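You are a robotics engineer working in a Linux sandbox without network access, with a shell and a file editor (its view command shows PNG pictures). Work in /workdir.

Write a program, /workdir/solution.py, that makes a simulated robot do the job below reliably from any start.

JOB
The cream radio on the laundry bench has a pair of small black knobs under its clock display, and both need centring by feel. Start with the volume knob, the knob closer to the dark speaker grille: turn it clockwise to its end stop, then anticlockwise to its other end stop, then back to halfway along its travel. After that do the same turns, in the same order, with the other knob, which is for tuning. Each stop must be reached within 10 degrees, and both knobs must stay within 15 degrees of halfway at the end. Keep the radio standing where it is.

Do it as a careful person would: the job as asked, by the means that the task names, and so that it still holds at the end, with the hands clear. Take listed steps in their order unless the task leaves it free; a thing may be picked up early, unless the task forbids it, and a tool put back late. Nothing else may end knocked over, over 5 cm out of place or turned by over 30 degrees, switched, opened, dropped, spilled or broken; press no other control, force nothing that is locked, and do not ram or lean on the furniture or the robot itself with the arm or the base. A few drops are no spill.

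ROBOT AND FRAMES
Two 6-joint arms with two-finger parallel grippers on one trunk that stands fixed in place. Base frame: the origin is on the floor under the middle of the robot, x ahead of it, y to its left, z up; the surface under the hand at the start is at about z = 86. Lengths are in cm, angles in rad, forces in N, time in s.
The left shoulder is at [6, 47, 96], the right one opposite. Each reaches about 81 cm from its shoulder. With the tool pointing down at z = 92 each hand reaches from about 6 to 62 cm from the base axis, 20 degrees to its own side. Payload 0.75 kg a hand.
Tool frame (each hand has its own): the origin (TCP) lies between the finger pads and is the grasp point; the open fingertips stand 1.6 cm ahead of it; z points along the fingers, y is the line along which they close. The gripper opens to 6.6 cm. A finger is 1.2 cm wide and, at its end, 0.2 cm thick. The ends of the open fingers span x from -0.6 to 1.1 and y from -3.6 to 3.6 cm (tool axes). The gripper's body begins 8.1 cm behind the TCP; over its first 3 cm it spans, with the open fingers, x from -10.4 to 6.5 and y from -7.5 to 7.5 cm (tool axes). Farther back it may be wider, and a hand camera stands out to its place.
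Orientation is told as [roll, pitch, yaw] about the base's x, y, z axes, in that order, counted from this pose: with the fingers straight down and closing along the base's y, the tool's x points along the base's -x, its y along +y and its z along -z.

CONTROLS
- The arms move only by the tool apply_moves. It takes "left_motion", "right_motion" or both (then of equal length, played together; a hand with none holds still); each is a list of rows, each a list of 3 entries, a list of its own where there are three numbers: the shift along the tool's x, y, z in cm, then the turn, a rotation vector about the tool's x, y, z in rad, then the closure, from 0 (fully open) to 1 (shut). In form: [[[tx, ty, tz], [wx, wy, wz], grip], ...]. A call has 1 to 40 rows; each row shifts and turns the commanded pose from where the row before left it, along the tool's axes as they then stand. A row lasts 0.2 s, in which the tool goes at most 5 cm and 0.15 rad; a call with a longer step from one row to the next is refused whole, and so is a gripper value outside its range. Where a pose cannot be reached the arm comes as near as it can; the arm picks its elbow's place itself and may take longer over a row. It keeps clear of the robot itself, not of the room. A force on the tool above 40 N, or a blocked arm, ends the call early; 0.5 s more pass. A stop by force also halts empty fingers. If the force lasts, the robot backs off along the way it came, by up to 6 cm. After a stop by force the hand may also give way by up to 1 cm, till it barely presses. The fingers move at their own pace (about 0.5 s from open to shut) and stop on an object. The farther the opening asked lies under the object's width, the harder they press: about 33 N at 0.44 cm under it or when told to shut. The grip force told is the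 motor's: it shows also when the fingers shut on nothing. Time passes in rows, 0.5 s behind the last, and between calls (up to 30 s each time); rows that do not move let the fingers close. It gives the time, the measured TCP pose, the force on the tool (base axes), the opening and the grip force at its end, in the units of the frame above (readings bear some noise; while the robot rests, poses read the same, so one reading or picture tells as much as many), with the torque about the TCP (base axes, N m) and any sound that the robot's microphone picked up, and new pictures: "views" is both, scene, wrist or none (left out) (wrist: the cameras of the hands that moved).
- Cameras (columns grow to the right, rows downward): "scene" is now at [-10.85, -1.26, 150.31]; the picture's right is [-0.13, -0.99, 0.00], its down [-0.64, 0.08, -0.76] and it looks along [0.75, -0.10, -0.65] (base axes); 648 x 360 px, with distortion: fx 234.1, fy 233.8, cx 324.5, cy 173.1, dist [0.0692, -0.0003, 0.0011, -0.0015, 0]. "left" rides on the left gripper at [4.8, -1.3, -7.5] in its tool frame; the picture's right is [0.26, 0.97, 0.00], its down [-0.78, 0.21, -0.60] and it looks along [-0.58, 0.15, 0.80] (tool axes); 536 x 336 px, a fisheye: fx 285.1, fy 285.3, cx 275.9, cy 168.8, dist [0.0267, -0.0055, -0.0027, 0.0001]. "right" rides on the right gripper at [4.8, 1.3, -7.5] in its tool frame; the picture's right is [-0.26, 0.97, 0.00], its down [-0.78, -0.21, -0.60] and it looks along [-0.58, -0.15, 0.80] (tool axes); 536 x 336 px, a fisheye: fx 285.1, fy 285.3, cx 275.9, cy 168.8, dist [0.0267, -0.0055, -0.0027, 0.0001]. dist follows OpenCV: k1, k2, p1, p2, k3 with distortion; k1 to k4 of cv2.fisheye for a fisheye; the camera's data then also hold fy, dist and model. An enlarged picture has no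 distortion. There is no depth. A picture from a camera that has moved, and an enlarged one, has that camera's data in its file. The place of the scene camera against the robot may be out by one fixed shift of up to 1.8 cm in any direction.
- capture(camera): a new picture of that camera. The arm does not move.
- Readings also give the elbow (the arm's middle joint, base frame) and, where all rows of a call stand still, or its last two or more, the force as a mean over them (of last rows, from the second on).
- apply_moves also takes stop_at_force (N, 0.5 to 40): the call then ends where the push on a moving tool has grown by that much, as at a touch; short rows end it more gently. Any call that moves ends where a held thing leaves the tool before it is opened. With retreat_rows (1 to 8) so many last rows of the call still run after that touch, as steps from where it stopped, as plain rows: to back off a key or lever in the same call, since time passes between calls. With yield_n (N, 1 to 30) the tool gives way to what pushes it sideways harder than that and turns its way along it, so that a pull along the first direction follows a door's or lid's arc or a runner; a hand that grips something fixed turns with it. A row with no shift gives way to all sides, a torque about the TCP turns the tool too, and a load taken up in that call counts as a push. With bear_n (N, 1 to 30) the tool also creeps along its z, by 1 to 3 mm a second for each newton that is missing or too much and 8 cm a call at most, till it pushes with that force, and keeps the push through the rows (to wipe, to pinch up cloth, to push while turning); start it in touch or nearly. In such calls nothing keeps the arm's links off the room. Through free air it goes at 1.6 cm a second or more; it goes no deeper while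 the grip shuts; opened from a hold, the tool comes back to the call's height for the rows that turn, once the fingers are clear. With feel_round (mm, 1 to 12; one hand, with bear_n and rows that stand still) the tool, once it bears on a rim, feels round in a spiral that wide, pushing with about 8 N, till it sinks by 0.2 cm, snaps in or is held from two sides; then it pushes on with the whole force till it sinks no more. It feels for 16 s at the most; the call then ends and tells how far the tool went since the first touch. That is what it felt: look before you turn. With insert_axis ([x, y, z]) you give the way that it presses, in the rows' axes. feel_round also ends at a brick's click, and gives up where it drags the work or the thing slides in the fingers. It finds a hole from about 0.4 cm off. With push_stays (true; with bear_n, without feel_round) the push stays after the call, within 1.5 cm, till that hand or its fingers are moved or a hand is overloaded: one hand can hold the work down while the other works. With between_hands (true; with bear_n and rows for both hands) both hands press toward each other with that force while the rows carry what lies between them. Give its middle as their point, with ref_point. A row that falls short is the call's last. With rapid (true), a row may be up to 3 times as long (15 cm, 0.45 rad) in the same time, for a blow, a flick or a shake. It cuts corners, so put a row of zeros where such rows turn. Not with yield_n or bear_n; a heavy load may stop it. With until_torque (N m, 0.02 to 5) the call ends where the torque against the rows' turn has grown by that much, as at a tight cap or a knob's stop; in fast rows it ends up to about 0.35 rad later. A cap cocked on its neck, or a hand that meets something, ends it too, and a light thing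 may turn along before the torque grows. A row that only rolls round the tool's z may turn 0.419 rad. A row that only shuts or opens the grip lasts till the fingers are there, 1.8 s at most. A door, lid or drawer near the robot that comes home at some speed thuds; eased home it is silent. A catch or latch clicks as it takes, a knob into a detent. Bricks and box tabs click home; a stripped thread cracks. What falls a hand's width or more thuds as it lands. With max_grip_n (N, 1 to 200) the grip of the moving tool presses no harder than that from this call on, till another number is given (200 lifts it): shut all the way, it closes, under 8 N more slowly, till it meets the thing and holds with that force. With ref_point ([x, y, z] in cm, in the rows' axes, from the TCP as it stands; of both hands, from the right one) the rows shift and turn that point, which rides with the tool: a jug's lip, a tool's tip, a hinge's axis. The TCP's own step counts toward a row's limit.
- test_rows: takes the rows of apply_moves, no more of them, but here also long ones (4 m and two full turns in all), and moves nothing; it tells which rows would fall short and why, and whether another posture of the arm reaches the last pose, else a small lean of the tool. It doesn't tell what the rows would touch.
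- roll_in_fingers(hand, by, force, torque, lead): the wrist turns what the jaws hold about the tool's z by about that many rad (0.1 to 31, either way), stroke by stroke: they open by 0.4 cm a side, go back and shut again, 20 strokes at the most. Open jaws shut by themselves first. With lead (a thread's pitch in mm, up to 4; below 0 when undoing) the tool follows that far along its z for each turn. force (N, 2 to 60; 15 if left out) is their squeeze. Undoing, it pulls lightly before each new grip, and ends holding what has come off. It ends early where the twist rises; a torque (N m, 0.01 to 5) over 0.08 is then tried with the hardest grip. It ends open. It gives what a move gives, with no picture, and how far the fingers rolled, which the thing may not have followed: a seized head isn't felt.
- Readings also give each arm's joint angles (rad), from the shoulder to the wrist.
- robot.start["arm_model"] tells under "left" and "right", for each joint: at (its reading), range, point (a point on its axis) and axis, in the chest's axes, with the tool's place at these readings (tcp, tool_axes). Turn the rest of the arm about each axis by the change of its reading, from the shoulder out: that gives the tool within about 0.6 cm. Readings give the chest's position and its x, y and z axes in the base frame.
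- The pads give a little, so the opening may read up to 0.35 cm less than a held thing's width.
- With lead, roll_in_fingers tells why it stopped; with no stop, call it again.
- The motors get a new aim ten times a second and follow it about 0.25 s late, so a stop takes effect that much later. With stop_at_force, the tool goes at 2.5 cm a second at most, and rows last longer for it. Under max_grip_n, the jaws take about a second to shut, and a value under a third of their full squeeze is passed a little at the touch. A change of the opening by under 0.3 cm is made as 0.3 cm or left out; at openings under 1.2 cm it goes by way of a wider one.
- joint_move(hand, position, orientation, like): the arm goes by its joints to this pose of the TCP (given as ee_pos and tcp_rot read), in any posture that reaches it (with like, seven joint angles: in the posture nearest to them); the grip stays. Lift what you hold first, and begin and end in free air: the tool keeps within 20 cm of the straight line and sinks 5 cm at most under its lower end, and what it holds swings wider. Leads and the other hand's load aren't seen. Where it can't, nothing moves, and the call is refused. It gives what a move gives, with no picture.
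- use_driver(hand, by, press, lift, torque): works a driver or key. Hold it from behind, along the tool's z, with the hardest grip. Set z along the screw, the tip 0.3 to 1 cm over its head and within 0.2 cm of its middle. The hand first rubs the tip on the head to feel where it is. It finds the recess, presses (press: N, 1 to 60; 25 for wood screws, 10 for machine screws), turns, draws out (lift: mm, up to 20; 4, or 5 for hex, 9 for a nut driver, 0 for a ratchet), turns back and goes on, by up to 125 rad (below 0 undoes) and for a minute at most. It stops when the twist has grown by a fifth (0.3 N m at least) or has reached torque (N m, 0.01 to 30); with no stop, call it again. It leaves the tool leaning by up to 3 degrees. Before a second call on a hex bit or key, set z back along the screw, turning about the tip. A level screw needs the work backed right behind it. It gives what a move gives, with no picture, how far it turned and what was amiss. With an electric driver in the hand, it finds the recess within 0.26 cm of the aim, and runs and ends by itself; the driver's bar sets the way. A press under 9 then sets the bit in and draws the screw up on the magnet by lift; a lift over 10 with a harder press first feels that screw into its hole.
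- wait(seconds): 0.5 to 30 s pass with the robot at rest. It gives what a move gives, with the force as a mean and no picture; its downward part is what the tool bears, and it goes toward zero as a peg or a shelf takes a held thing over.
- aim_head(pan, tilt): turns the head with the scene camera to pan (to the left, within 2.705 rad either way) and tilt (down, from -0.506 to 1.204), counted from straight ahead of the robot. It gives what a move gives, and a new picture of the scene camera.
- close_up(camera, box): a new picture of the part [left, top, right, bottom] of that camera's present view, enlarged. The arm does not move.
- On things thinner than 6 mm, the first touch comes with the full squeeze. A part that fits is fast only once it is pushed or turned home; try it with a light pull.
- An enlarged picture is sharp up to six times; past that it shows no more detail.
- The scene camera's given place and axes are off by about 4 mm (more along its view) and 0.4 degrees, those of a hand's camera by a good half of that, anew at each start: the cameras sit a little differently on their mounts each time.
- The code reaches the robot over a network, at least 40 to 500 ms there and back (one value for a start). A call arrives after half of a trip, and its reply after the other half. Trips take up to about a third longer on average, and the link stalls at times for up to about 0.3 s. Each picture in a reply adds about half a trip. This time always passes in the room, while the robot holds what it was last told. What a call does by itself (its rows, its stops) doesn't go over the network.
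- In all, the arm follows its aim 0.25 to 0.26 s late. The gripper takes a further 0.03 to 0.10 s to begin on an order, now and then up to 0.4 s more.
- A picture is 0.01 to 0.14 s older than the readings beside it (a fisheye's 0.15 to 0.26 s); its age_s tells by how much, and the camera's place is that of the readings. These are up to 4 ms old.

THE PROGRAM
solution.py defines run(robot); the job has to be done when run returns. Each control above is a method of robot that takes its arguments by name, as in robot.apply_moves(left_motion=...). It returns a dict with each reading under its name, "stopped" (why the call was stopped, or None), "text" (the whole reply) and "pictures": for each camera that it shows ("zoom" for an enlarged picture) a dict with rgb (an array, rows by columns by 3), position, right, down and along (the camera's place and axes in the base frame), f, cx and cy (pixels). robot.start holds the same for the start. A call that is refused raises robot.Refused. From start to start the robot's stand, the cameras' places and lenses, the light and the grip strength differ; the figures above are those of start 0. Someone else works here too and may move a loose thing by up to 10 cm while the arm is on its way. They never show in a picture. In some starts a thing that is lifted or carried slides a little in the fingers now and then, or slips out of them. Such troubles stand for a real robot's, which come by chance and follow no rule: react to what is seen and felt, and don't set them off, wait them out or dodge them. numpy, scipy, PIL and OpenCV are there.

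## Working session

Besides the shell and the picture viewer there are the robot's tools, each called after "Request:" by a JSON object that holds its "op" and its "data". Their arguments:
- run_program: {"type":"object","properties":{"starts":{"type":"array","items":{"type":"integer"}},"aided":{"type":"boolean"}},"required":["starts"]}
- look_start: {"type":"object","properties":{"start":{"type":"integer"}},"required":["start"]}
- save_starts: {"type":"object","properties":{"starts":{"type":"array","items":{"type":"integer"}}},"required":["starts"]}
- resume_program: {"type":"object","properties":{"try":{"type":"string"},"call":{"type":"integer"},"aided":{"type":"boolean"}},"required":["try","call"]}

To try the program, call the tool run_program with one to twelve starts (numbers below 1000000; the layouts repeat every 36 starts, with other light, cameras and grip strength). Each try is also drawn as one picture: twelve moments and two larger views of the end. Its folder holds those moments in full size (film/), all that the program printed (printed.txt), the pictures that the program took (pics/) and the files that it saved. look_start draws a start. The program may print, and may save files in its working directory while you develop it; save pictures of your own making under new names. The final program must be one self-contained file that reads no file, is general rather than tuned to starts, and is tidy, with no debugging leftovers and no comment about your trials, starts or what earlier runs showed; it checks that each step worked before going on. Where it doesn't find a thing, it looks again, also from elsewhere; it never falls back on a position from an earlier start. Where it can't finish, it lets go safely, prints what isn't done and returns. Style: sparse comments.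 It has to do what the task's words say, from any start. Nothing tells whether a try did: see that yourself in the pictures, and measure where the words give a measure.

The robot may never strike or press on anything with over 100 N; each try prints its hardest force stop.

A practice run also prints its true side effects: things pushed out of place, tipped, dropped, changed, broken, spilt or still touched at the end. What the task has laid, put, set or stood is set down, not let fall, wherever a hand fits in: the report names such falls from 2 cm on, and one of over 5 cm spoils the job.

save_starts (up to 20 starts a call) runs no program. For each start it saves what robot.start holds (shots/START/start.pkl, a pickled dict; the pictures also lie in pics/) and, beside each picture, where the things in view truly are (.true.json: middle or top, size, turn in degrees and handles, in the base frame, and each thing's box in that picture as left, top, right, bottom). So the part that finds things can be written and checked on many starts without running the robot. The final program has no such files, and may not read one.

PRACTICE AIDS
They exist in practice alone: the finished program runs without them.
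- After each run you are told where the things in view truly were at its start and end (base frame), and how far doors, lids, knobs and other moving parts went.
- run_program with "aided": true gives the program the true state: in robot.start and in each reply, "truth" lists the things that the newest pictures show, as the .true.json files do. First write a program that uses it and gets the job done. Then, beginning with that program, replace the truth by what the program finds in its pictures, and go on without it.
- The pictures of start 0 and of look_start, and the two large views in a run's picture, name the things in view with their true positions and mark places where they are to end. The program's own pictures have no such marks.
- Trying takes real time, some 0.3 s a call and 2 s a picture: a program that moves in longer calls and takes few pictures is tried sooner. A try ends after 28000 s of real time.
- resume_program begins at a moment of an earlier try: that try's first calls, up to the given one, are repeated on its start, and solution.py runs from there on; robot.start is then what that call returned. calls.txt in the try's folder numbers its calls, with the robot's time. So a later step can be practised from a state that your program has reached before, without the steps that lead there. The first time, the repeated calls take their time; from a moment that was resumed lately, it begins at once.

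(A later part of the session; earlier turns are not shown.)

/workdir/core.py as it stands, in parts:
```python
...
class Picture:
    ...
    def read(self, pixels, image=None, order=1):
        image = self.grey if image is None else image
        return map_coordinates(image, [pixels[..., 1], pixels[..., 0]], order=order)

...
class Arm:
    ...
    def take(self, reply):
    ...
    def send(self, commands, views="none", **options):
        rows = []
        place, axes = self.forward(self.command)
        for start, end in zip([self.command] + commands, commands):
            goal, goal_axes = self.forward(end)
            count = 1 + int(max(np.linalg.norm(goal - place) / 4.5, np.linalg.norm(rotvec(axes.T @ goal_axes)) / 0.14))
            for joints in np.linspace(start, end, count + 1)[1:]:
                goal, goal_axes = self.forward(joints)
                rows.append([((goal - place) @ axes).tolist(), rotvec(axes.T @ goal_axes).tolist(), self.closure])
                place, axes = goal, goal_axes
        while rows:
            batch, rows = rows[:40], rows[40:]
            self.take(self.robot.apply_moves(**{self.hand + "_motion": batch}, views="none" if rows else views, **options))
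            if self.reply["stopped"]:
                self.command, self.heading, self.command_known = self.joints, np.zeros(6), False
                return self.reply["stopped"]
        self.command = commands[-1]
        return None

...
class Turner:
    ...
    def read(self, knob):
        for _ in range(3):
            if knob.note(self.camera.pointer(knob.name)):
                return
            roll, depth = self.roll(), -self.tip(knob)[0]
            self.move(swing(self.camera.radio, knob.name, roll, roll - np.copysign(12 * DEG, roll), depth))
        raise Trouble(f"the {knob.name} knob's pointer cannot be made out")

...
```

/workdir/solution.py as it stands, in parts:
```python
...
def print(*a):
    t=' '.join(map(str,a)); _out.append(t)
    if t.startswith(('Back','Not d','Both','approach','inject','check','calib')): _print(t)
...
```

```bash
cd /workdir && sed -n 330,900p core.py
```

```text
        path = self.solve(poses)
        if path is None:
            raise Trouble("the hand cannot reach where it has to go")
        commands, held, run = [], self.joints, np.zeros(6)
        for joints in path:
            step = joints - held
            moves = (np.abs(step) > 0.001) | (np.sign(step) == self.heading)
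            heading = np.where(moves, np.sign(step), self.heading)
            run = np.where(heading == self.heading, run, 0) + np.abs(step) * moves
            held, self.heading = np.where(moves, joints, held), heading
            commands.append(held - self.lags(heading))
        stopped = self.send(commands + commands[-1:], **options)
        if free and not stopped:
            self.learn(run > 0.005)
        return stopped

    def learn(self, moved):
        """Lays a miss to the lags, or to the command where a stop has left that uncertain."""
        miss = np.clip(self.joints - self.command - self.lags(self.heading), -0.03, 0.03) * moved
        if self.command_known:
            for way, lag in self.lag.items():
                lag += 0.6 * miss * (self.heading == way)
        else:
            self.command, self.command_known = self.command + miss, True

    def line(self, place, axes, step=2.5):
        start, start_axes = self.pose()
        turn = rotvec(start_axes.T @ axes)
        count = int(np.ceil(1.3 * max(np.linalg.norm(place - start) / step, np.linalg.norm(turn) / 0.09))) + 1
        t = np.arange(1, count + 1) / count
        return [(start + s * (place - start), start_axes @ spin(s * turn)) for s in t + t * t * (1 - t)]

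    def set_gap(self, gap, **options):
        self.closure = 1 - gap / FULL_GAP
        return self.send([self.command], **options)

    def park(self, x=24, y=28, z=112):
        place = np.array([x, SIDE[self.hand] * y, z], float)
        for _ in range(3):
            self.follow(self.line(place, FINGERS_DOWN))
            if np.linalg.norm(self.pose()[0] - place) < 3:
                if self.closure:
                    self.set_gap(FULL_GAP)
                return
        raise Trouble(f"the {self.hand} hand cannot get out of the way")


class HandCamera:
    """Tracks the radio and the arm's joint offsets together, from the pictures of the hand's camera."""

    def __init__(self, arm):
        self.arm = arm
        picture = self.picture()
        self.mount = (picture.place - arm.read_place) @ arm.read_axes
        self.mount_axes = arm.read_axes.T @ picture.axes
        self.radio, self.last = np.zeros(4), picture
        self.spread = np.diag(np.r_[0.002, 0.015, 0.015, 0.05, 0.05, 0.05, np.ones(4)] ** 2)

    def picture(self):
        data = self.arm.reply.get("pictures", {}).get(self.arm.hand)
        return Picture(data or self.arm.robot.capture(camera=self.arm.hand)["pictures"][self.arm.hand])

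    def calibrate(self):
        """Finds the camera's place on the hand from the outline of the open fingers."""
        picture = self.picture()
        points, tangents = finger_outline()

        def model(mount):
            return (points - mount) @ self.mount_axes, tangents @ self.mount_axes

        mount, _, matched, _ = fit_edges(picture, model, self.mount, np.eye(3) * 4, (26, 14, 6, 3, 3))
        if matched.reshape(2, -1).sum(1).min() < 22:
            return False
        self.mount = mount
        return True

    def hide_fingers(self, picture):
        sections = ((1.65, -0.2, 1.0, 0, 0.2), (-3.0, -1.8, 1.9, 0.35, 2.2),
                    (-4.8, -2.6, 3.3, 0.45, 2.8), (-6.5, -2.6, 2.8, 0.45, 2.8))
        rings = np.array([[(x, y + self.arm.gap / 2, z) for x in (x0, x1) for y in (y0, y1)]
                          for z, x0, x1, y0, y1 in sections])
        for side in (-1, 1):
            for a, b in zip(rings, rings[1:]):
                for t in np.arange(4) / 4:
                    piece = np.r_[a + t * (b - a), a + (t + 0.25) * (b - a)] * [1, side, 1]
                    pixels = picture.pixels((piece - self.mount) @ self.mount_axes)
                    cv2.fillConvexPoly(picture.free, cv2.convexHull(pixels.round().astype(np.int32)), 0)
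        picture.free = cv2.erode(picture.free, np.ones((5, 5), np.uint8))

    def view(self, offsets):
        place, axes = self.arm.forward(self.arm.joints + offsets)
        return place + axes @ self.mount, axes @ self.mount_axes

    def doubt(self, shift, turn):
        self.spread += np.diag(np.r_[np.zeros(6), shift, shift, 0.2 * shift, turn] ** 2)

    def locate(self, picture, state, spread, reaches):
        def model(s):
            return outline_in_view(*self.view(s[:6]), s[6:])

        state, information, matched, shown = fit_edges(picture, model, state, np.linalg.inv(spread), reaches)
        # Shadows swallow much of a knob's outline, but little of the display's or the grille's.
        matched, shown = np.bincount(PARTS, matched), np.bincount(PARTS, shown)
        if matched[:2].max() < 14 or matched[2:].sum() < max(12, 0.75 * shown[2:].sum()):
            return False
        self.arm.offsets, self.radio, self.spread = state[:6], state[6:], np.linalg.inv(information)
        return True

    def look(self):
        picture = self.picture()
        self.hide_fingers(picture)
        self.spread += np.diag(np.r_[0, 0.0005, 0.0005, 0.001, 0.001, 0.001, 0.03, 0.03, 0.03, 0.001] ** 2)
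        offsets = self.arm.offsets
        self.last = picture
        if self.locate(picture, np.r_[offsets, self.radio], self.spread, (10, 6, 4, 3)):
            return True
        shifts = grid((3, 1.5), (4, 0.4), (3.2, 0.4))
        radio, roll = search_radio(picture, *self.view(offsets), self.radio, shifts, [0], np.arange(-6, 7, 3) * DEG)
        self.doubt(2, 0.1)
        self.spread[8, 8] += 1
        return self.locate(picture, np.r_[offsets, radio], self.spread, (14, 10, 6, 4, 3))

    def pointer(self, knob):
        return pointer_angle(self.last, *self.view(self.arm.offsets), self.radio, knob)


def hand_pose(radio, knob, roll, depth=GRIP_DEPTH):
    """The tool's pose with its fingertips on the knob's axis, swung clockwise about that axis by roll."""
    origin, front = front_frame(radio)
    axes = front @ spin(roll * X) @ spin((PITCH - np.pi / 2) * Y) @ FINGERS_DOWN
    return origin + front @ [-depth, KNOB_Y[knob], 0] - axes @ FINGERTIP, axes


def swing(radio, knob, start, end, depth=GRIP_DEPTH):
    eased = (1 - np.cos(np.linspace(0, np.pi, 4 + int(abs(end - start) / (4 * DEG)))[1:])) / 2
    return [hand_pose(radio, knob, start + share * (end - start), depth) for share in eased]


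def roll_range(arm, radio, knob, depth=GRIP_DEPTH):
    """How far the hand can swing either way about a knob."""
    way_in = arm.solve(arm.line(*hand_pose(radio, knob, 0, depth)))
    ends = []
    for most in SWING[knob]:
        joints, end = way_in, 0
        for roll in np.linspace(0, most * DEG, 12):
            joints = joints and arm.solve([hand_pose(radio, knob, 1.1 * roll, depth)], joints[-1])
            end = roll if joints else end
        ends.append(end)
    return np.array(ends)


# ---------------------------------------------------------------- the job

class Knob:
    """What is known of a knob: its angle, counted on through full turns, and the stops found so far."""

    def __init__(self, name):
        self.name, self.angle, self.stops, self.centred = name, None, [], False

    def note(self, pointer):
        if pointer is not None:
            self.angle = pointer if self.angle is None else self.angle + wrap(pointer - self.angle)
        return pointer is not None

    def to_halfway(self):
        return np.mean(self.stops) - self.angle


class Turner:
    """One hand at work on the radio's knobs."""

    def __init__(self, robot, hand):
        self.arm = Arm(robot, hand)
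        self.camera = HandCamera(self.arm)
        self.at_radio, self.home, self.turns_taken = False, None, 0

    def merit(self, radio):
        room = min(np.ptp(roll_range(self.arm, radio, knob)) for knob in KNOB_Y)
        own_side = SIDE[self.arm.hand] * (radio[1] + KNOB_Y["tuning"] / 2)
        return min(room / DEG, 45) + 0.5 * own_side - 3 * self.turns_taken

    def tip(self, knob):
        """The fingertips' place, from the knob's foot."""
        (origin, front), (place, axes) = front_frame(self.camera.radio), self.arm.pose()
        return (place + axes @ FINGERTIP - origin) @ front - KNOB_Y[knob.name] * Y

    def miss(self, knob, depth=GRIP_DEPTH):
        return np.linalg.norm(self.tip(knob) + depth * X)

    def roll(self):
        radio = self.camera.radio
        return rotvec(self.arm.pose()[1] @ hand_pose(radio, "volume", 0)[1].T) @ front_frame(radio)[1] @ X

    def look(self):
        if not self.camera.look():
            raise Trouble("the hand's camera lost the radio")

    def move(self, poses):
        stopped = self.arm.follow(poses, views="wrist")
        if stopped:
            raise Trouble(stopped)
        self.look()

    def stand_before(self, knob, depth, step, tolerance):
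        for _ in range(3):
            self.move(self.arm.line(*hand_pose(self.camera.radio, knob.name, 0, depth), step=step))
            if self.miss(knob, depth) < tolerance:
                return
        raise Trouble(f"the hand cannot line up with the {knob.name} knob")

    def approach(self, radio, knob):
        arm, camera = self.arm, self.camera
        self.turns_taken += 1
        for spot in ((26, 22, 104), (22, 34, 102), None):
            if camera.calibrate():
                break
            if spot is None:
                raise Trouble("the hand's camera cannot make out the fingers")
            arm.park(*spot)
        camera.radio = radio
        camera.doubt(2, 0.1)
        paths = (arm.line(*hand_pose(radio + [0, 0, 2, 0], knob.name, 0, depth)) for depth in (14, 11, 8))
        path = next((path for path in paths if arm.solve(path)), None)
        if path is None:
            raise Trouble("the hand cannot get in front of the radio")
        self.at_radio = True
        self.move(path)
        self.stand_before(knob, 8, 2.5, 2)
        self.stand_before(knob, STANDOFF, 1.5, 1.5)
        arm.set_gap(LOOSE_GAP)
        # Views from both ends of the swing tell the arm's errors from the radio's place.
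        for roll in (*roll_range(arm, camera.radio, knob.name, STANDOFF), 0):
            self.move(swing(camera.radio, knob.name, self.roll(), roll, STANDOFF))
        self.home = camera.radio[:3]

    def read(self, knob):
        for _ in range(3):
            if knob.note(self.camera.pointer(knob.name)):
                return
            roll, depth = self.roll(), -self.tip(knob)[0]
            self.move(swing(self.camera.radio, knob.name, roll, roll - np.copysign(12 * DEG, roll), depth))
        raise Trouble(f"the {knob.name} knob's pointer cannot be made out")

    def line_up(self, knob, start, way):
        """Swings the open fingers to the start of a stroke, arriving in the stroke's own direction."""
        back = start - way * RUN_UP
        for tolerance in (0.25, 0.3, 0.35, 0.45):
            if self.miss(knob) > 1.2:
                break
            radio = self.camera.radio
            self.move(swing(radio, knob.name, self.roll(), back) + swing(radio, knob.name, back, start))
            knob.note(self.camera.pointer(knob.name))
            if self.miss(knob) < tolerance:
                return
        raise Trouble(f"the fingers cannot line up with the {knob.name} knob")

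    def arc(self, knob, turn):
        """Poses round the knob's axis, with a slight lean that keeps the radio from creeping."""
        (origin, front), (place, axes) = front_frame(self.camera.radio), self.arm.pose()
        if np.linalg.norm(self.home - origin) > 1.5:
            self.home = origin
        lean = np.clip(0.5 * (self.home - origin), -0.15, 0.15) * [1, 1, 0]
        foot = origin + front @ Y * KNOB_Y[knob.name]
        shares = np.linspace(0, 1, 2 + int(abs(turn) / (4 * DEG)))[1:]
        turns = spin(np.outer(shares * turn, front @ X))
        return [(foot + turned @ (place - foot) + share * lean, turned @ axes) for share, turned in zip(shares, turns)]

    def check_grip(self, knob):
        if abs(self.arm.gap - 2 * KNOB_RADIUS) > 0.4:
            raise Trouble(f"the fingers do not have the {knob.name} knob")

    def stroke(self, knob, turn, torque=STOP_TORQUE):
        """Grips, turns and lets go. Tells how far the knob went, and whether it resisted."""
        arm, way = self.arm, np.sign(turn)
        low, high = roll_range(arm, self.camera.radio, knob.name)
        if high - low < 30 * DEG:
            raise Trouble(f"the hand has no room to turn the {knob.name} knob")
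        turn = way * min(abs(turn), high - low - RUN_UP)
        self.line_up(knob, (low + high + way * RUN_UP - turn) / 2, way)
        first_angle, first_roll = knob.angle, self.roll()
        arm.set_gap(0, max_grip_n=GRIP_FORCE)
        self.check_grip(knob)
        stopped = arm.follow(self.arc(knob, turn), free=False, until_torque=torque)
        if stopped and "torque" not in stopped:
            raise Trouble(stopped)
        self.check_grip(knob)
        rolled = way * (self.roll() - first_roll)
        arm.set_gap(LOOSE_GAP, views="wrist")
        self.camera.doubt(0.3, 0.02)
        self.look()
        self.read(knob)
        went = way * (knob.angle - first_angle)
        return went, bool(stopped) or went < rolled - 9 * DEG

    def find_stop(self, knob, way):
        """Turns till the knob resists, and till a short, firmer stroke takes it no farther."""
        resisted, farthest = False, way * knob.angle
        for _ in range(24):
            testing = resisted
            turn, torque = (18 * DEG, 3 * STOP_TORQUE) if testing else (np.pi, STOP_TORQUE)
            went, resisted = self.stroke(knob, way * turn, torque)
            farthest = max(farthest, way * knob.angle)
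            if testing and resisted and went < 5 * DEG:
                return way * farthest
        raise Trouble(f"no end stop was felt on the {knob.name} knob")

    def centre(self, knob):
        self.stand_before(knob, 2.4, 0.8, 0.45)
        self.stand_before(knob, GRIP_DEPTH, 0.5, 0.6)
        for way in (CLOCKWISE, -CLOCKWISE)[len(knob.stops):]:
            knob.stops.append(self.find_stop(knob, way))
        if abs(knob.stops[0] - knob.stops[1]) < 90 * DEG:
            knob.stops = []
            raise Trouble(f"the {knob.name} knob's stops lie too close together to be its ends")
        for _ in range(10):
            if abs(knob.to_halfway()) < 4 * DEG:
                break
            self.stroke(knob, knob.to_halfway())
        self.move(self.arm.line(*hand_pose(self.camera.radio, knob.name, self.roll(), STANDOFF), step=0.8))

    def is_centred(self, knob):
        self.stand_before(knob, STANDOFF, 1.5, 1.5)
        self.read(knob)
        knob.centred = len(knob.stops) == 2 and abs(knob.to_halfway()) < 8 * DEG
        return knob.centred

    def finish(self, knob):
        for _ in range(3):
            if self.is_centred(knob):
                return
            self.centre(knob)
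        raise Trouble(f"the {knob.name} knob does not stay at halfway")

    def withdraw(self):
        arm = self.arm
        if arm.closure > 0.5:
            arm.set_gap(LOOSE_GAP)
        if self.at_radio:
            (origin, front), (place, axes) = front_frame(self.camera.radio), arm.pose()
            depth = (origin - place) @ front @ X
            for clear in (12, 9, 6):
                path = arm.line(place - front @ X * max(clear - depth, 0) + 0.3 * Z, axes, step=1.2)
                if arm.solve(path):
                    arm.follow(path)
                    break
            self.at_radio = False
        arm.park()


def attempt(robot, turners, knobs):
    for turner in turners:
        turner.withdraw()
    radio = find_radio(robot)
    turner = max(turners, key=lambda candidate: candidate.merit(radio))
    try:
        turner.approach(radio, knobs[0])
        # The second round makes sure that work on one knob has not disturbed the other.
        for knob in 2 * knobs:
            turner.finish(knob)
    finally:
        turner.withdraw()


def run(robot):
    turners = [Turner(robot, hand) for hand in SIDE]
    knobs = [Knob("volume"), Knob("tuning")]
    for _ in range(6):
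        try:
            attempt(robot, turners, knobs)
        except (Trouble, robot.Refused) as trouble:
            print("Backing off:", trouble)
        else:
            print("Both knobs are centred.")
            return
    undone = [f"centring the {knob.name} knob" for knob in knobs if not knob.centred]
    print("Not done:", ", ".join(undone) or "the last check")
```

```bash
cd /workdir && python3 - <<'EOF'
s = open('core.py').read()
old = '''            self.take(self.robot.apply_moves(**{self.hand + "_motion": batch}, views="none" if rows else views, **options))
'''
new = '''            options[self.hand + "_motion"] = batch
            self.take(self.robot.apply_moves(views="none" if rows else views, **options))
'''
assert old in s
open('core.py','w').write(s.replace(old,new))
EOF
awk 'length>120' core.py; cp core.py solution.py; python3 -c "import solution; print('ok')"; python3 -m pyflakes solution.py 2>&1 | head; df -h /workdir | tail -1; ls
```

```text
ok
python3.13: No module named pyflakes
/dev/vda        252G  2.9G   79G   4% /
__pycache__
ba.py
ba2.py
core.py
core_old.py
dbg.py
exp1.py
exp2.py
exp3.py
exp4.py
f1.py
f2.py
g1.py
g2.py
k1.py
k2.py
lib0.py
mont.py
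pics
runs
shots
solution.py
start0
survey.py
t1.py
t2.py
t3.py
t4.py
t5.py
t6.py
vis0.py
```

Request:
{"op": "run_program", "data": {"starts": [100,101,102,103,104,105]}}

```text
start 100: the program ran to its end; ended at 489 s after 167 calls; force stops 0; side effects: none; picture: runs/012_start100/film.png
truly, at the start (base frame, cm): radio volume knob middle [40.0, 0.3, 91.6], turned to 20.0 degrees (shut 0.0, open 270.0); radio tuning knob middle [40.0, -4.4, 91.6], turned to 90.0 degrees (shut 0.0, open 270.0); radio middle [45.1, 5.5, 95.6], turned -90.0 degrees; stud press lever middle [55.3, -8.0, 116.9], turned to -0.0 degrees (shut 0.0, open 32.0); yellow bib middle [56.9, -31.9, 86.1], its own corners [[49.1, -43.0, 86.1], [64.2, -43.0, 86.1], [64.6, -21.3, 86.1], [48.9, -21.2, 86.1]], 100% lying open; stud press ram middle [64.4, -8.0, 97.6], slid to -0.0 (shut 0.0, open 3.1); ultrasonic cleaner time button middle [65.8, -27.5, 97.8], slid to -0.0 (shut 0.0, open 0.2); silver bangle middle [54.4, -48.5, 86.3], turned 0.0 degrees; ultrasonic cleaner middle [71.6, -35.0, 91.8], turned -90.0 degrees; ultrasonic cleaner lid middle [73.4, -35.0, 98.1], turned to -0.0 degrees (shut 0.0, open 100.0); white napkin middle [66.5, 28.9, 88.2], its own corners [[52.2, 43.4, 88.3], [52.1, 15.3, 88.3], [80.3, 14.9, 88.3], [80.4, 43.0, 88.3]], 100% lying open; pressing board middle [66.5, 29.0, 87.1], turned -90.0 degrees; brass brooch middle [61.9, -48.5, 86.5], turned 0.0 degrees
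truly, at the end (base frame, cm): radio volume knob middle [39.8, 0.2, 91.6], turned to 134.4 degrees (shut 0.0, open 270.0); radio tuning knob middle [39.8, -4.5, 91.6], turned to 133.9 degrees (shut 0.0, open 270.0); radio middle [44.9, 5.4, 95.6], turned -90.0 degrees; stud press lever middle [55.3, -8.0, 116.9], turned to -0.0 degrees (shut 0.0, open 32.0); yellow bib middle [56.9, -31.9, 86.1], its own corners [[49.1, -43.0, 86.1], [64.2, -43.0, 86.1], [64.6, -21.3, 86.1], [48.9, -21.2, 86.1]], 100% lying open; ultrasonic cleaner time button middle [65.8, -27.5, 97.8], slid to -0.0 (shut 0.0, open 0.2); silver bangle middle [54.4, -48.5, 86.3], turned 0.0 degrees
truly, parts that move: radio volume knob turns from 0 (shut) to 270 (open) degrees: 20 at the start, -0 to 270 on the way, 134.4 at the end; radio tuning knob turns from 0 (shut) to 270 (open) degrees: 90 at the start, -0 to 270 on the way, 133.9 at the end; stud press lever turns from 0 (shut) to 32 (open) degrees: -0 at the start, -0 to -0 on the way, -0 at the end; stud press ram slides from 0 (shut) to 31 (open) mm: -0 at the start, -0 to -0 on the way, -0 at the end; ultrasonic cleaner time button slides from 0 (shut) to 2 (open) mm: -0 at the start, -0 to -0 on the way, -0 at the end; ultrasonic cleaner lid turns from 0 (shut) to 100 (open) degrees: -0 at the start, -0 to -0 on the way, -0 at the end
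Both knobs are centred.

start 101: the program ran to its end; ended at 501 s after 173 calls; force stops 0; side effects: none; picture: runs/012_start101/film.png
truly, at the start (base frame, cm): radio volume knob middle [40.0, 0.3, 91.6], turned to 20.0 degrees (shut 0.0, open 270.0); radio tuning knob middle [40.0, -4.4, 91.6], turned to 90.0 degrees (shut 0.0, open 270.0); radio middle [45.1, 5.5, 95.6], turned -90.0 degrees; stud press lever middle [55.3, -8.0, 116.9], turned to -0.0 degrees (shut 0.0, open 32.0); stud press ram middle [64.4, -8.0, 97.6], slid to -0.0 (shut 0.0, open 3.1); yellow bib middle [56.9, -31.9, 86.1], its own corners [[49.1, -43.0, 86.1], [64.2, -43.0, 86.1], [64.6, -21.3, 86.1], [48.9, -21.2, 86.1]], 100% lying open; ultrasonic cleaner time button middle [65.8, -27.5, 97.8], slid to -0.0 (shut 0.0, open 0.2)
truly, at the end (base frame, cm): radio volume knob middle [40.1, 0.0, 91.6], turned to 134.7 degrees (shut 0.0, open 270.0); radio tuning knob middle [40.2, -4.7, 91.6], turned to 135.0 degrees (shut 0.0, open 270.0); radio middle [45.0, 5.4, 95.6], turned -88.0 degrees; stud press lever middle [55.3, -8.0, 116.9], turned to -0.0 degrees (shut 0.0, open 32.0); yellow bib middle [56.9, -31.9, 86.1], its own corners [[49.1, -43.0, 86.1], [64.2, -43.0, 86.1], [64.6, -21.3, 86.1], [48.9, -21.2, 86.1]], 100% lying open; ultrasonic cleaner time button middle [65.8, -27.5, 97.8], slid to -0.0 (shut 0.0, open 0.2); silver bangle middle [54.4, -48.5, 86.3], turned 0.0 degrees
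truly, parts that move: radio volume knob turns from 0 (shut) to 270 (open) degrees: 20 at the start, -0 to 270 on the way, 134.7 at the end; radio tuning knob turns from 0 (shut) to 270 (open) degrees: 90 at the start, -0 to 270 on the way, 135 at the end; stud press lever turns from 0 (shut) to 32 (open) degrees: -0 at the start, -0 to -0 on the way, -0 at the end; stud press ram slides from 0 (shut) to 31 (open) mm: -0 at the start, -0 to -0 on the way, -0 at the end; ultrasonic cleaner time button slides from 0 (shut) to 2 (open) mm: -0 at the start, -0 to -0 on the way, -0 at the end
Both knobs are centred.

start 102: the program ran to its end; ended at 459 s after 167 calls; force stops 0; side effects: none; picture: runs/012_start102/film.png
truly, at the start (base frame, cm): radio volume knob middle [40.0, 0.3, 91.6], turned to 20.0 degrees (shut 0.0, open 270.0); radio tuning knob middle [40.0, -4.4, 91.6], turned to 90.0 degrees (shut 0.0, open 270.0); radio middle [45.1, 5.5, 95.6], turned -90.0 degrees; stud press lever middle [55.3, -8.0, 116.9], turned to -0.0 degrees (shut 0.0, open 32.0); stud press ram middle [64.4, -8.0, 97.6], slid to -0.0 (shut 0.0, open 3.1); yellow bib middle [56.9, -31.9, 86.1], its own corners [[49.1, -43.0, 86.1], [64.2, -43.0, 86.1], [64.6, -21.3, 86.1], [48.9, -21.2, 86.1]], 100% lying open; ultrasonic cleaner time button middle [65.8, -27.5, 97.8], slid to -0.0 (shut 0.0, open 0.2); silver bangle middle [54.4, -48.5, 86.3], turned 0.0 degrees; ultrasonic cleaner start button middle [65.9, -42.5, 97.8], slid to -0.0 (shut 0.0, open 0.2)
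truly, at the end (base frame, cm): radio volume knob middle [39.8, -0.2, 91.6], turned to 132.8 degrees (shut 0.0, open 270.0); radio tuning knob middle [39.9, -4.9, 91.6], turned to 133.9 degrees (shut 0.0, open 270.0); radio middle [44.8, 5.1, 95.6], turned -89.0 degrees; stud press lever middle [55.3, -8.0, 116.9], turned to -0.0 degrees (shut 0.0, open 32.0); yellow bib middle [56.9, -31.9, 86.1], its own corners [[49.1, -43.0, 86.1], [64.2, -43.0, 86.1], [64.6, -21.3, 86.1], [48.9, -21.2, 86.1]], 100% lying open; ultrasonic cleaner time button middle [65.8, -27.5, 97.8], slid to -0.0 (shut 0.0, open 0.2)
truly, parts that move: radio volume knob turns from 0 (shut) to 270 (open) degrees: 20 at the start, -0 to 270 on the way, 132.8 at the end; radio tuning knob turns from 0 (shut) to 270 (open) degrees: 90 at the start, -0 to 270 on the way, 133.9 at the end; stud press lever turns from 0 (shut) to 32 (open) degrees: -0 at the start, -0 to -0 on the way, -0 at the end; stud press ram slides from 0 (shut) to 31 (open) mm: -0 at the start, -0 to -0 on the way, -0 at the end; ultrasonic cleaner time button slides from 0 (shut) to 2 (open) mm: -0 at the start, -0 to -0 on the way, -0 at the end; ultrasonic cleaner start button slides from 0 (shut) to 2 (open) mm: -0 at the start, -0 to -0 on the way, -0 at the end
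Both knobs are centred.

start 103: the program ran to its end; ended at 538 s after 171 calls; force stops 0; side effects: none; picture: runs/012_start103/film.png
truly, at the start (base frame, cm): radio volume knob middle [40.0, 0.3, 91.6], turned to 20.0 degrees (shut 0.0, open 270.0); radio tuning knob middle [40.0, -4.4, 91.6], turned to 90.0 degrees (shut 0.0, open 270.0); radio middle [45.1, 5.5, 95.6], turned -90.0 degrees; stud press lever middle [55.3, -8.0, 116.9], turned to -0.0 degrees (shut 0.0, open 32.0); yellow bib middle [56.9, -31.9, 86.1], its own corners [[49.1, -43.0, 86.1], [64.2, -43.0, 86.1], [64.6, -21.3, 86.1], [48.9, -21.2, 86.1]], 100% lying open; stud press ram middle [64.4, -8.0, 97.6], slid to -0.0 (shut 0.0, open 3.1); ultrasonic cleaner time button middle [65.8, -27.5, 97.8], slid to -0.0 (shut 0.0, open 0.2); silver bangle middle [54.4, -48.5, 86.3], turned 0.0 degrees; ultrasonic cleaner middle [71.6, -35.0, 91.8], turned -90.0 degrees; ultrasonic cleaner lid middle [73.4, -35.0, 98.1], turned to -0.0 degrees (shut 0.0, open 100.0); brass brooch middle [61.9, -48.5, 86.5], turned 0.0 degrees
truly, at the end (base frame, cm): radio volume knob middle [39.8, 0.2, 91.6], turned to 133.5 degrees (shut 0.0, open 270.0); radio tuning knob middle [39.9, -4.5, 91.6], turned to 134.2 degrees (shut 0.0, open 270.0); radio middle [44.9, 5.4, 95.6], turned -90.0 degrees; stud press lever middle [55.3, -8.0, 116.9], turned to -0.0 degrees (shut 0.0, open 32.0); yellow bib middle [56.9, -31.9, 86.1], its own corners [[49.1, -43.0, 86.1], [64.2, -43.0, 86.1], [64.6, -21.3, 86.1], [48.9, -21.2, 86.1]], 100% lying open
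truly, parts that move: radio volume knob turns from 0 (shut) to 270 (open) degrees: 20 at the start, 0 to 270 on the way, 133.5 at the end; radio tuning knob turns from 0 (shut) to 270 (open) degrees: 90 at the start, -0 to 270 on the way, 134.2 at the end; stud press lever turns from 0 (shut) to 32 (open) degrees: -0 at the start, -0 to -0 on the way, -0 at the end; stud press ram slides from 0 (shut) to 31 (open) mm: -0 at the start, -0 to -0 on the way, -0 at the end; ultrasonic cleaner time button slides from 0 (shut) to 2 (open) mm: -0 at the start, -0 to -0 on the way, -0 at the end; ultrasonic cleaner lid turns from 0 (shut) to 100 (open) degrees: -0 at the start, -0 to -0 on the way, -0 at the end
Both knobs are centred.

start 104: the program ran to its end; ended at 477 s after 165 calls; force stops 0; side effects: none; picture: runs/012_start104/film.png
truly, at the start (base frame, cm): radio volume knob middle [40.0, 0.3, 91.6], turned to 20.0 degrees (shut 0.0, open 270.0); radio tuning knob middle [40.0, -4.4, 91.6], turned to 90.0 degrees (shut 0.0, open 270.0); radio middle [45.1, 5.5, 95.6], turned -90.0 degrees; stud press lever middle [55.3, -8.0, 116.9], turned to -0.0 degrees (shut 0.0, open 32.0); stud press ram middle [64.4, -8.0, 97.6], slid to -0.0 (shut 0.0, open 3.1); white napkin middle [66.5, 28.9, 88.2], its own corners [[52.2, 43.4, 88.3], [52.1, 15.3, 88.3], [80.3, 14.9, 88.3], [80.4, 43.0, 88.3]], 100% lying open; pressing board middle [66.5, 29.0, 87.1], turned -90.0 degrees; yellow bib middle [56.9, -31.9, 86.1], its own corners [[49.1, -43.0, 86.1], [64.2, -43.0, 86.1], [64.6, -21.3, 86.1], [48.9, -21.2, 86.1]], 100% lying open; ultrasonic cleaner time button middle [65.8, -27.5, 97.8], slid to -0.0 (shut 0.0, open 0.2)
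truly, at the end (base frame, cm): radio volume knob middle [39.9, 0.2, 91.6], turned to 133.9 degrees (shut 0.0, open 270.0); radio tuning knob middle [39.9, -4.5, 91.6], turned to 133.2 degrees (shut 0.0, open 270.0); radio middle [45.0, 5.4, 95.6], turned -89.0 degrees; stud press lever middle [55.3, -8.0, 116.9], turned to -0.0 degrees (shut 0.0, open 32.0); yellow bib middle [56.9, -31.9, 86.1], its own corners [[49.1, -43.0, 86.1], [64.2, -43.0, 86.1], [64.6, -21.3, 86.1], [48.9, -21.2, 86.1]], 100% lying open; ultrasonic cleaner time button middle [65.8, -27.5, 97.8], slid to -0.0 (shut 0.0, open 0.2)
truly, parts that move: radio volume knob turns from 0 (shut) to 270 (open) degrees: 20 at the start, -0 to 270 on the way, 133.9 at the end; radio tuning knob turns from 0 (shut) to 270 (open) degrees: 90 at the start, -0 to 270 on the way, 133.2 at the end; stud press lever turns from 0 (shut) to 32 (open) degrees: -0 at the start, -0 to -0 on the way, -0 at the end; stud press ram slides from 0 (shut) to 31 (open) mm: -0 at the start, -0 to -0 on the way, -0 at the end; ultrasonic cleaner time button slides from 0 (shut) to 2 (open) mm: -0 at the start, -0 to -0 on the way, -0 at the end
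Both knobs are centred.

start 105: the program ran to its end; ended at 514 s after 165 calls; force stops 0; side effects: none; picture: runs/012_start105/film.png
truly, at the start (base frame, cm): radio volume knob middle [40.0, 0.3, 91.6], turned to 20.0 degrees (shut 0.0, open 270.0); radio tuning knob middle [40.0, -4.4, 91.6], turned to 90.0 degrees (shut 0.0, open 270.0); radio middle [45.1, 5.5, 95.6], turned -90.0 degrees; stud press lever middle [55.3, -8.0, 116.9], turned to -0.0 degrees (shut 0.0, open 32.0); stud press ram middle [64.4, -8.0, 97.6], slid to -0.0 (shut 0.0, open 3.1); yellow bib middle [56.9, -31.9, 86.1], its own corners [[49.1, -43.0, 86.1], [64.2, -43.0, 86.1], [64.6, -21.3, 86.1], [48.9, -21.2, 86.1]], 100% lying open; ultrasonic cleaner time button middle [65.8, -27.5, 97.8], slid to -0.0 (shut 0.0, open 0.2); white napkin middle [66.5, 28.9, 88.2], its own corners [[52.2, 43.4, 88.3], [52.1, 15.3, 88.3], [80.3, 14.9, 88.3], [80.4, 43.0, 88.3]], 100% lying open; pressing board middle [66.5, 29.0, 87.1], turned -90.0 degrees; silver bangle middle [54.4, -48.5, 86.3], turned 0.0 degrees
truly, at the end (base frame, cm): radio volume knob middle [39.8, 0.1, 91.6], turned to 132.8 degrees (shut 0.0, open 270.0); radio tuning knob middle [39.9, -4.6, 91.6], turned to 134.5 degrees (shut 0.0, open 270.0); radio middle [44.9, 5.4, 95.6], turned -89.0 degrees; stud press lever middle [55.3, -8.0, 116.9], turned to -0.0 degrees (shut 0.0, open 32.0); yellow bib middle [56.9, -31.9, 86.1], its own corners [[49.1, -43.0, 86.1], [64.2, -43.0, 86.1], [64.6, -21.3, 86.1], [48.9, -21.2, 86.1]], 100% lying open; ultrasonic cleaner time button middle [65.8, -27.5, 97.8], slid to -0.0 (shut 0.0, open 0.2)
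truly, parts that move: radio volume knob turns from 0 (shut) to 270 (open) degrees: 20 at the start, -0 to 270 on the way, 132.8 at the end; radio tuning knob turns from 0 (shut) to 270 (open) degrees: 90 at the start, -0 to 270 on the way, 134.5 at the end; stud press lever turns from 0 (shut) to 32 (open) degrees: -0 at the start, -0 to -0 on the way, -0 at the end; stud press ram slides from 0 (shut) to 31 (open) mm: -0 at the start, -0 to -0 on the way, -0 at the end; ultrasonic cleaner time button slides from 0 (shut) to 2 (open) mm: -0 at the start, -0 to -0 on the way, -0 at the end
Both knobs are centred.
```

View /workdir/runs/012_start103/film.png

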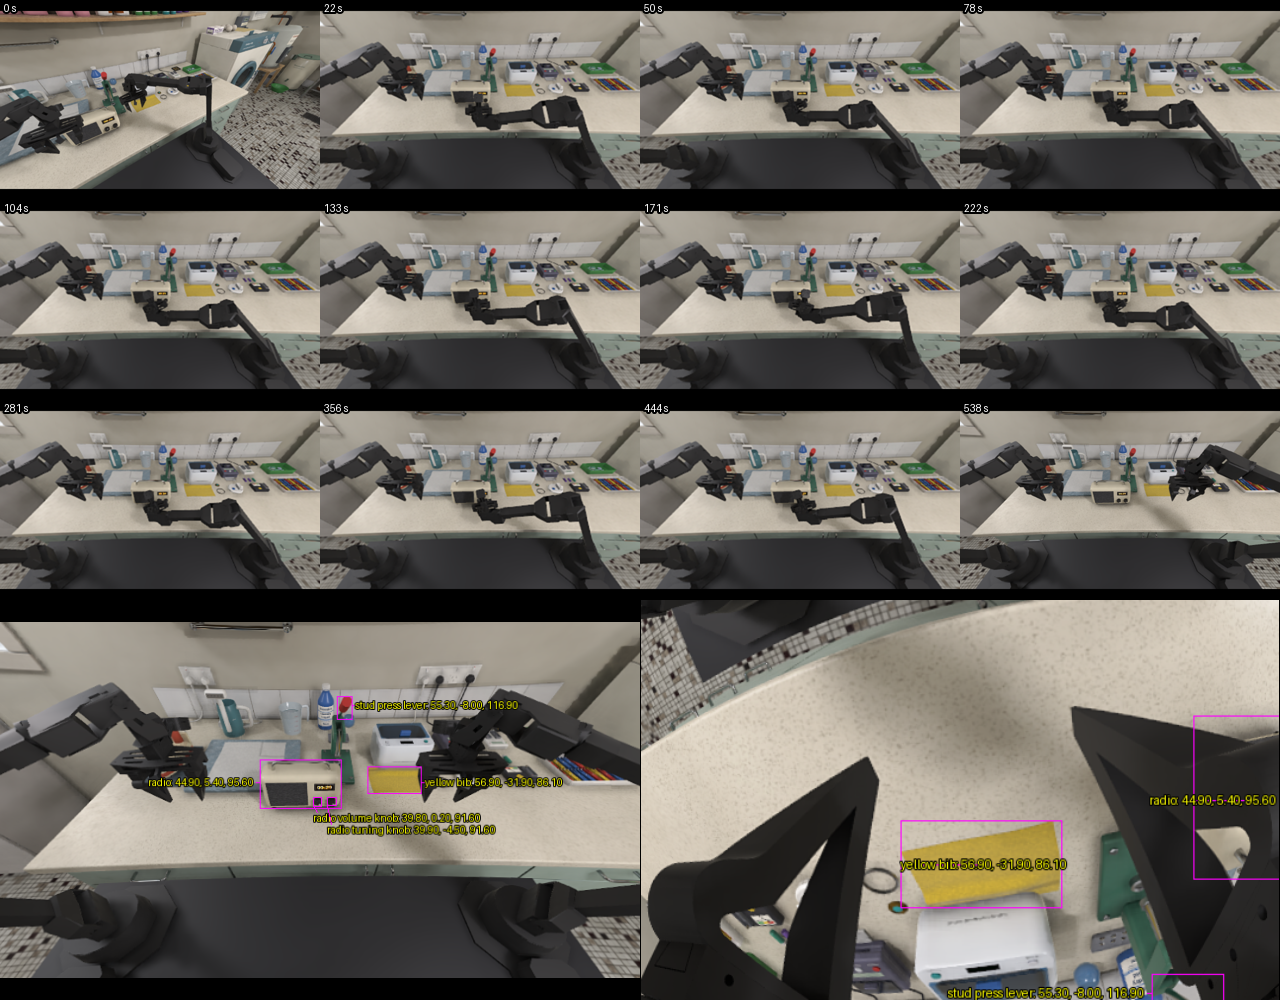

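```bash
cd /workdir && ls shots | sort -n | tr '\n' ' '; python3 - <<'EOF'
import json,glob,os
for s in sorted(map(int,os.listdir('shots'))):
    f = glob.glob(f'shots/{s}/**/*scene*.true.json', recursive=True)
    if not f: print(s,'none'); continue
    d = json.load(open(f[0]))
    things = d if isinstance(d,list) else d.get('things', d)
    out=[]
    for t in things:
        n = t.get('name','')
        if 'radio' in n:
            out.append((n, t.get('middle'), t.get('turned_to', t.get('turn', None))))
    print(s, out)
EOF
cat runs/012_start103/printed.txt; head -30 runs/012_start103/calls.txt | cut -c1-200
```

```text
0 1 2 3 4 5 6 7 8 9 10 11 12 13 14 15 16 17 18 19 20 21 22 23 24 25 26 27 28 29 30 31 32 33 34 35 0 [('radio volume knob', None, None), ('radio tuning knob', None, None), ('radio', None, None)]
1 [('radio volume knob', None, None), ('radio tuning knob', None, None), ('radio', None, None)]
2 [('radio volume knob', None, None), ('radio tuning knob', None, None), ('radio', None, None)]
3 [('radio volume knob', None, None), ('radio tuning knob', None, None), ('radio', None, None)]
4 [('radio volume knob', None, None), ('radio tuning knob', None, None), ('radio', None, None)]
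5 [('radio volume knob', None, None), ('radio tuning knob', None, None), ('radio', None, None)]
6 [('radio volume knob', None, None), ('radio tuning knob', None, None), ('radio', None, None)]
7 [('radio volume knob', None, None), ('radio tuning knob', None, None), ('radio', None, None)]
8 [('radio volume knob', None, None), ('radio tuning knob', None, None), ('radio', None, None)]
9 [('radio volume knob', None, None), ('radio tuning knob', None, None), ('radio', None, None)]
10 [('radio volume knob', None, None), ('radio tuning knob', None, None), ('radio', None, None)]
11 [('radio volume knob', None, None), ('radio tuning knob', None, None), ('radio', None, None)]
12 [('radio volume knob', None, None), ('radio tuning knob', None, None), ('radio', None, None)]
13 [('radio volume knob', None, None), ('radio tuning knob', None, None), ('radio', None, None)]
14 [('radio volume knob', None, None), ('radio tuning knob', None, None), ('radio', None, None)]
15 [('radio volume knob', None, None), ('radio tuning knob', None, None), ('radio', None, None)]
16 [('radio volume knob', None, None), ('radio tuning knob', None, None), ('radio', None, None)]
17 [('radio volume knob', None, None), ('radio tuning knob', None, None), ('radio', None, None)]
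18 [('radio volume knob', None, None), ('radio tuning knob', None, None), ('radio', None, None)]
19 [('radio volume knob', None, None), ('radio tuning knob', None, None), ('radio', None, None)]
20 [('radio volume knob', None, None), ('radio tuning knob', None, None), ('radio', None, None)]
21 [('radio volume knob', None, None), ('radio tuning knob', None, None), ('radio', None, None)]
22 [('radio volume knob', None, None), ('radio tuning knob', None, None), ('radio', None, None)]
23 [('radio volume knob', None, None), ('radio tuning knob', None, None), ('radio', None, None)]
24 [('radio volume knob', None, None), ('radio tuning knob', None, None), ('radio', None, None)]
25 [('radio volume knob', None, None), ('radio tuning knob', None, None), ('radio', None, None)]
26 [('radio volume knob', None, None), ('radio tuning knob', None, None), ('radio', None, None)]
27 [('radio volume knob', None, None), ('radio tuning knob', None, None), ('radio', None, None)]
28 [('radio volume knob', None, None), ('radio tuning knob', None, None), ('radio', None, None)]
29 [('radio volume knob', None, None), ('radio tuning knob', None, None), ('radio', None, None)]
30 [('radio volume knob', None, None), ('radio tuning knob', None, None), ('radio', None, None)]
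31 [('radio volume knob', None, None), ('radio tuning knob', None, None), ('radio', None, None)]
32 [('radio volume knob', None, None), ('radio tuning knob', None, None), ('radio', None, None)]
33 [('radio volume knob', None, None), ('radio tuning knob', None, None), ('radio', None, None)]
34 [('radio volume knob', None, None), ('radio tuning knob', None, None), ('radio', None, None)]
35 [('radio volume knob', None, None), ('radio tuning knob', None, None), ('radio', None, None)]
Both knobs are centred.
1 3.2 s apply_moves
2 6.6 s apply_moves
3 8.4 s aim_head
4 10.5 s close_up
5 11.6 s capture
6 16.9 s apply_moves
7 19.8 s apply_moves
8 22.1 s apply_moves
9 23.8 s apply_moves
10 27.2 s apply_moves
11 32.0 s apply_moves
12 35.1 s apply_moves
13 36.9 s apply_moves
14 39.4 s apply_moves
15 42.1 s apply_moves
16 46.7 s apply_moves
17 49.9 s apply_moves
18 52.9 s apply_moves
19 54.8 s apply_moves
20 58.8 s apply_moves
21 60.1 s apply_moves
22 65.7 s apply_moves
23 67.5 s apply_moves
24 71.1 s apply_moves
25 72.5 s apply_moves
26 78.1 s apply_moves
27 80.1 s apply_moves
28 84.1 s apply_moves
29 85.4 s apply_moves
30 91.2 s apply_moves
```

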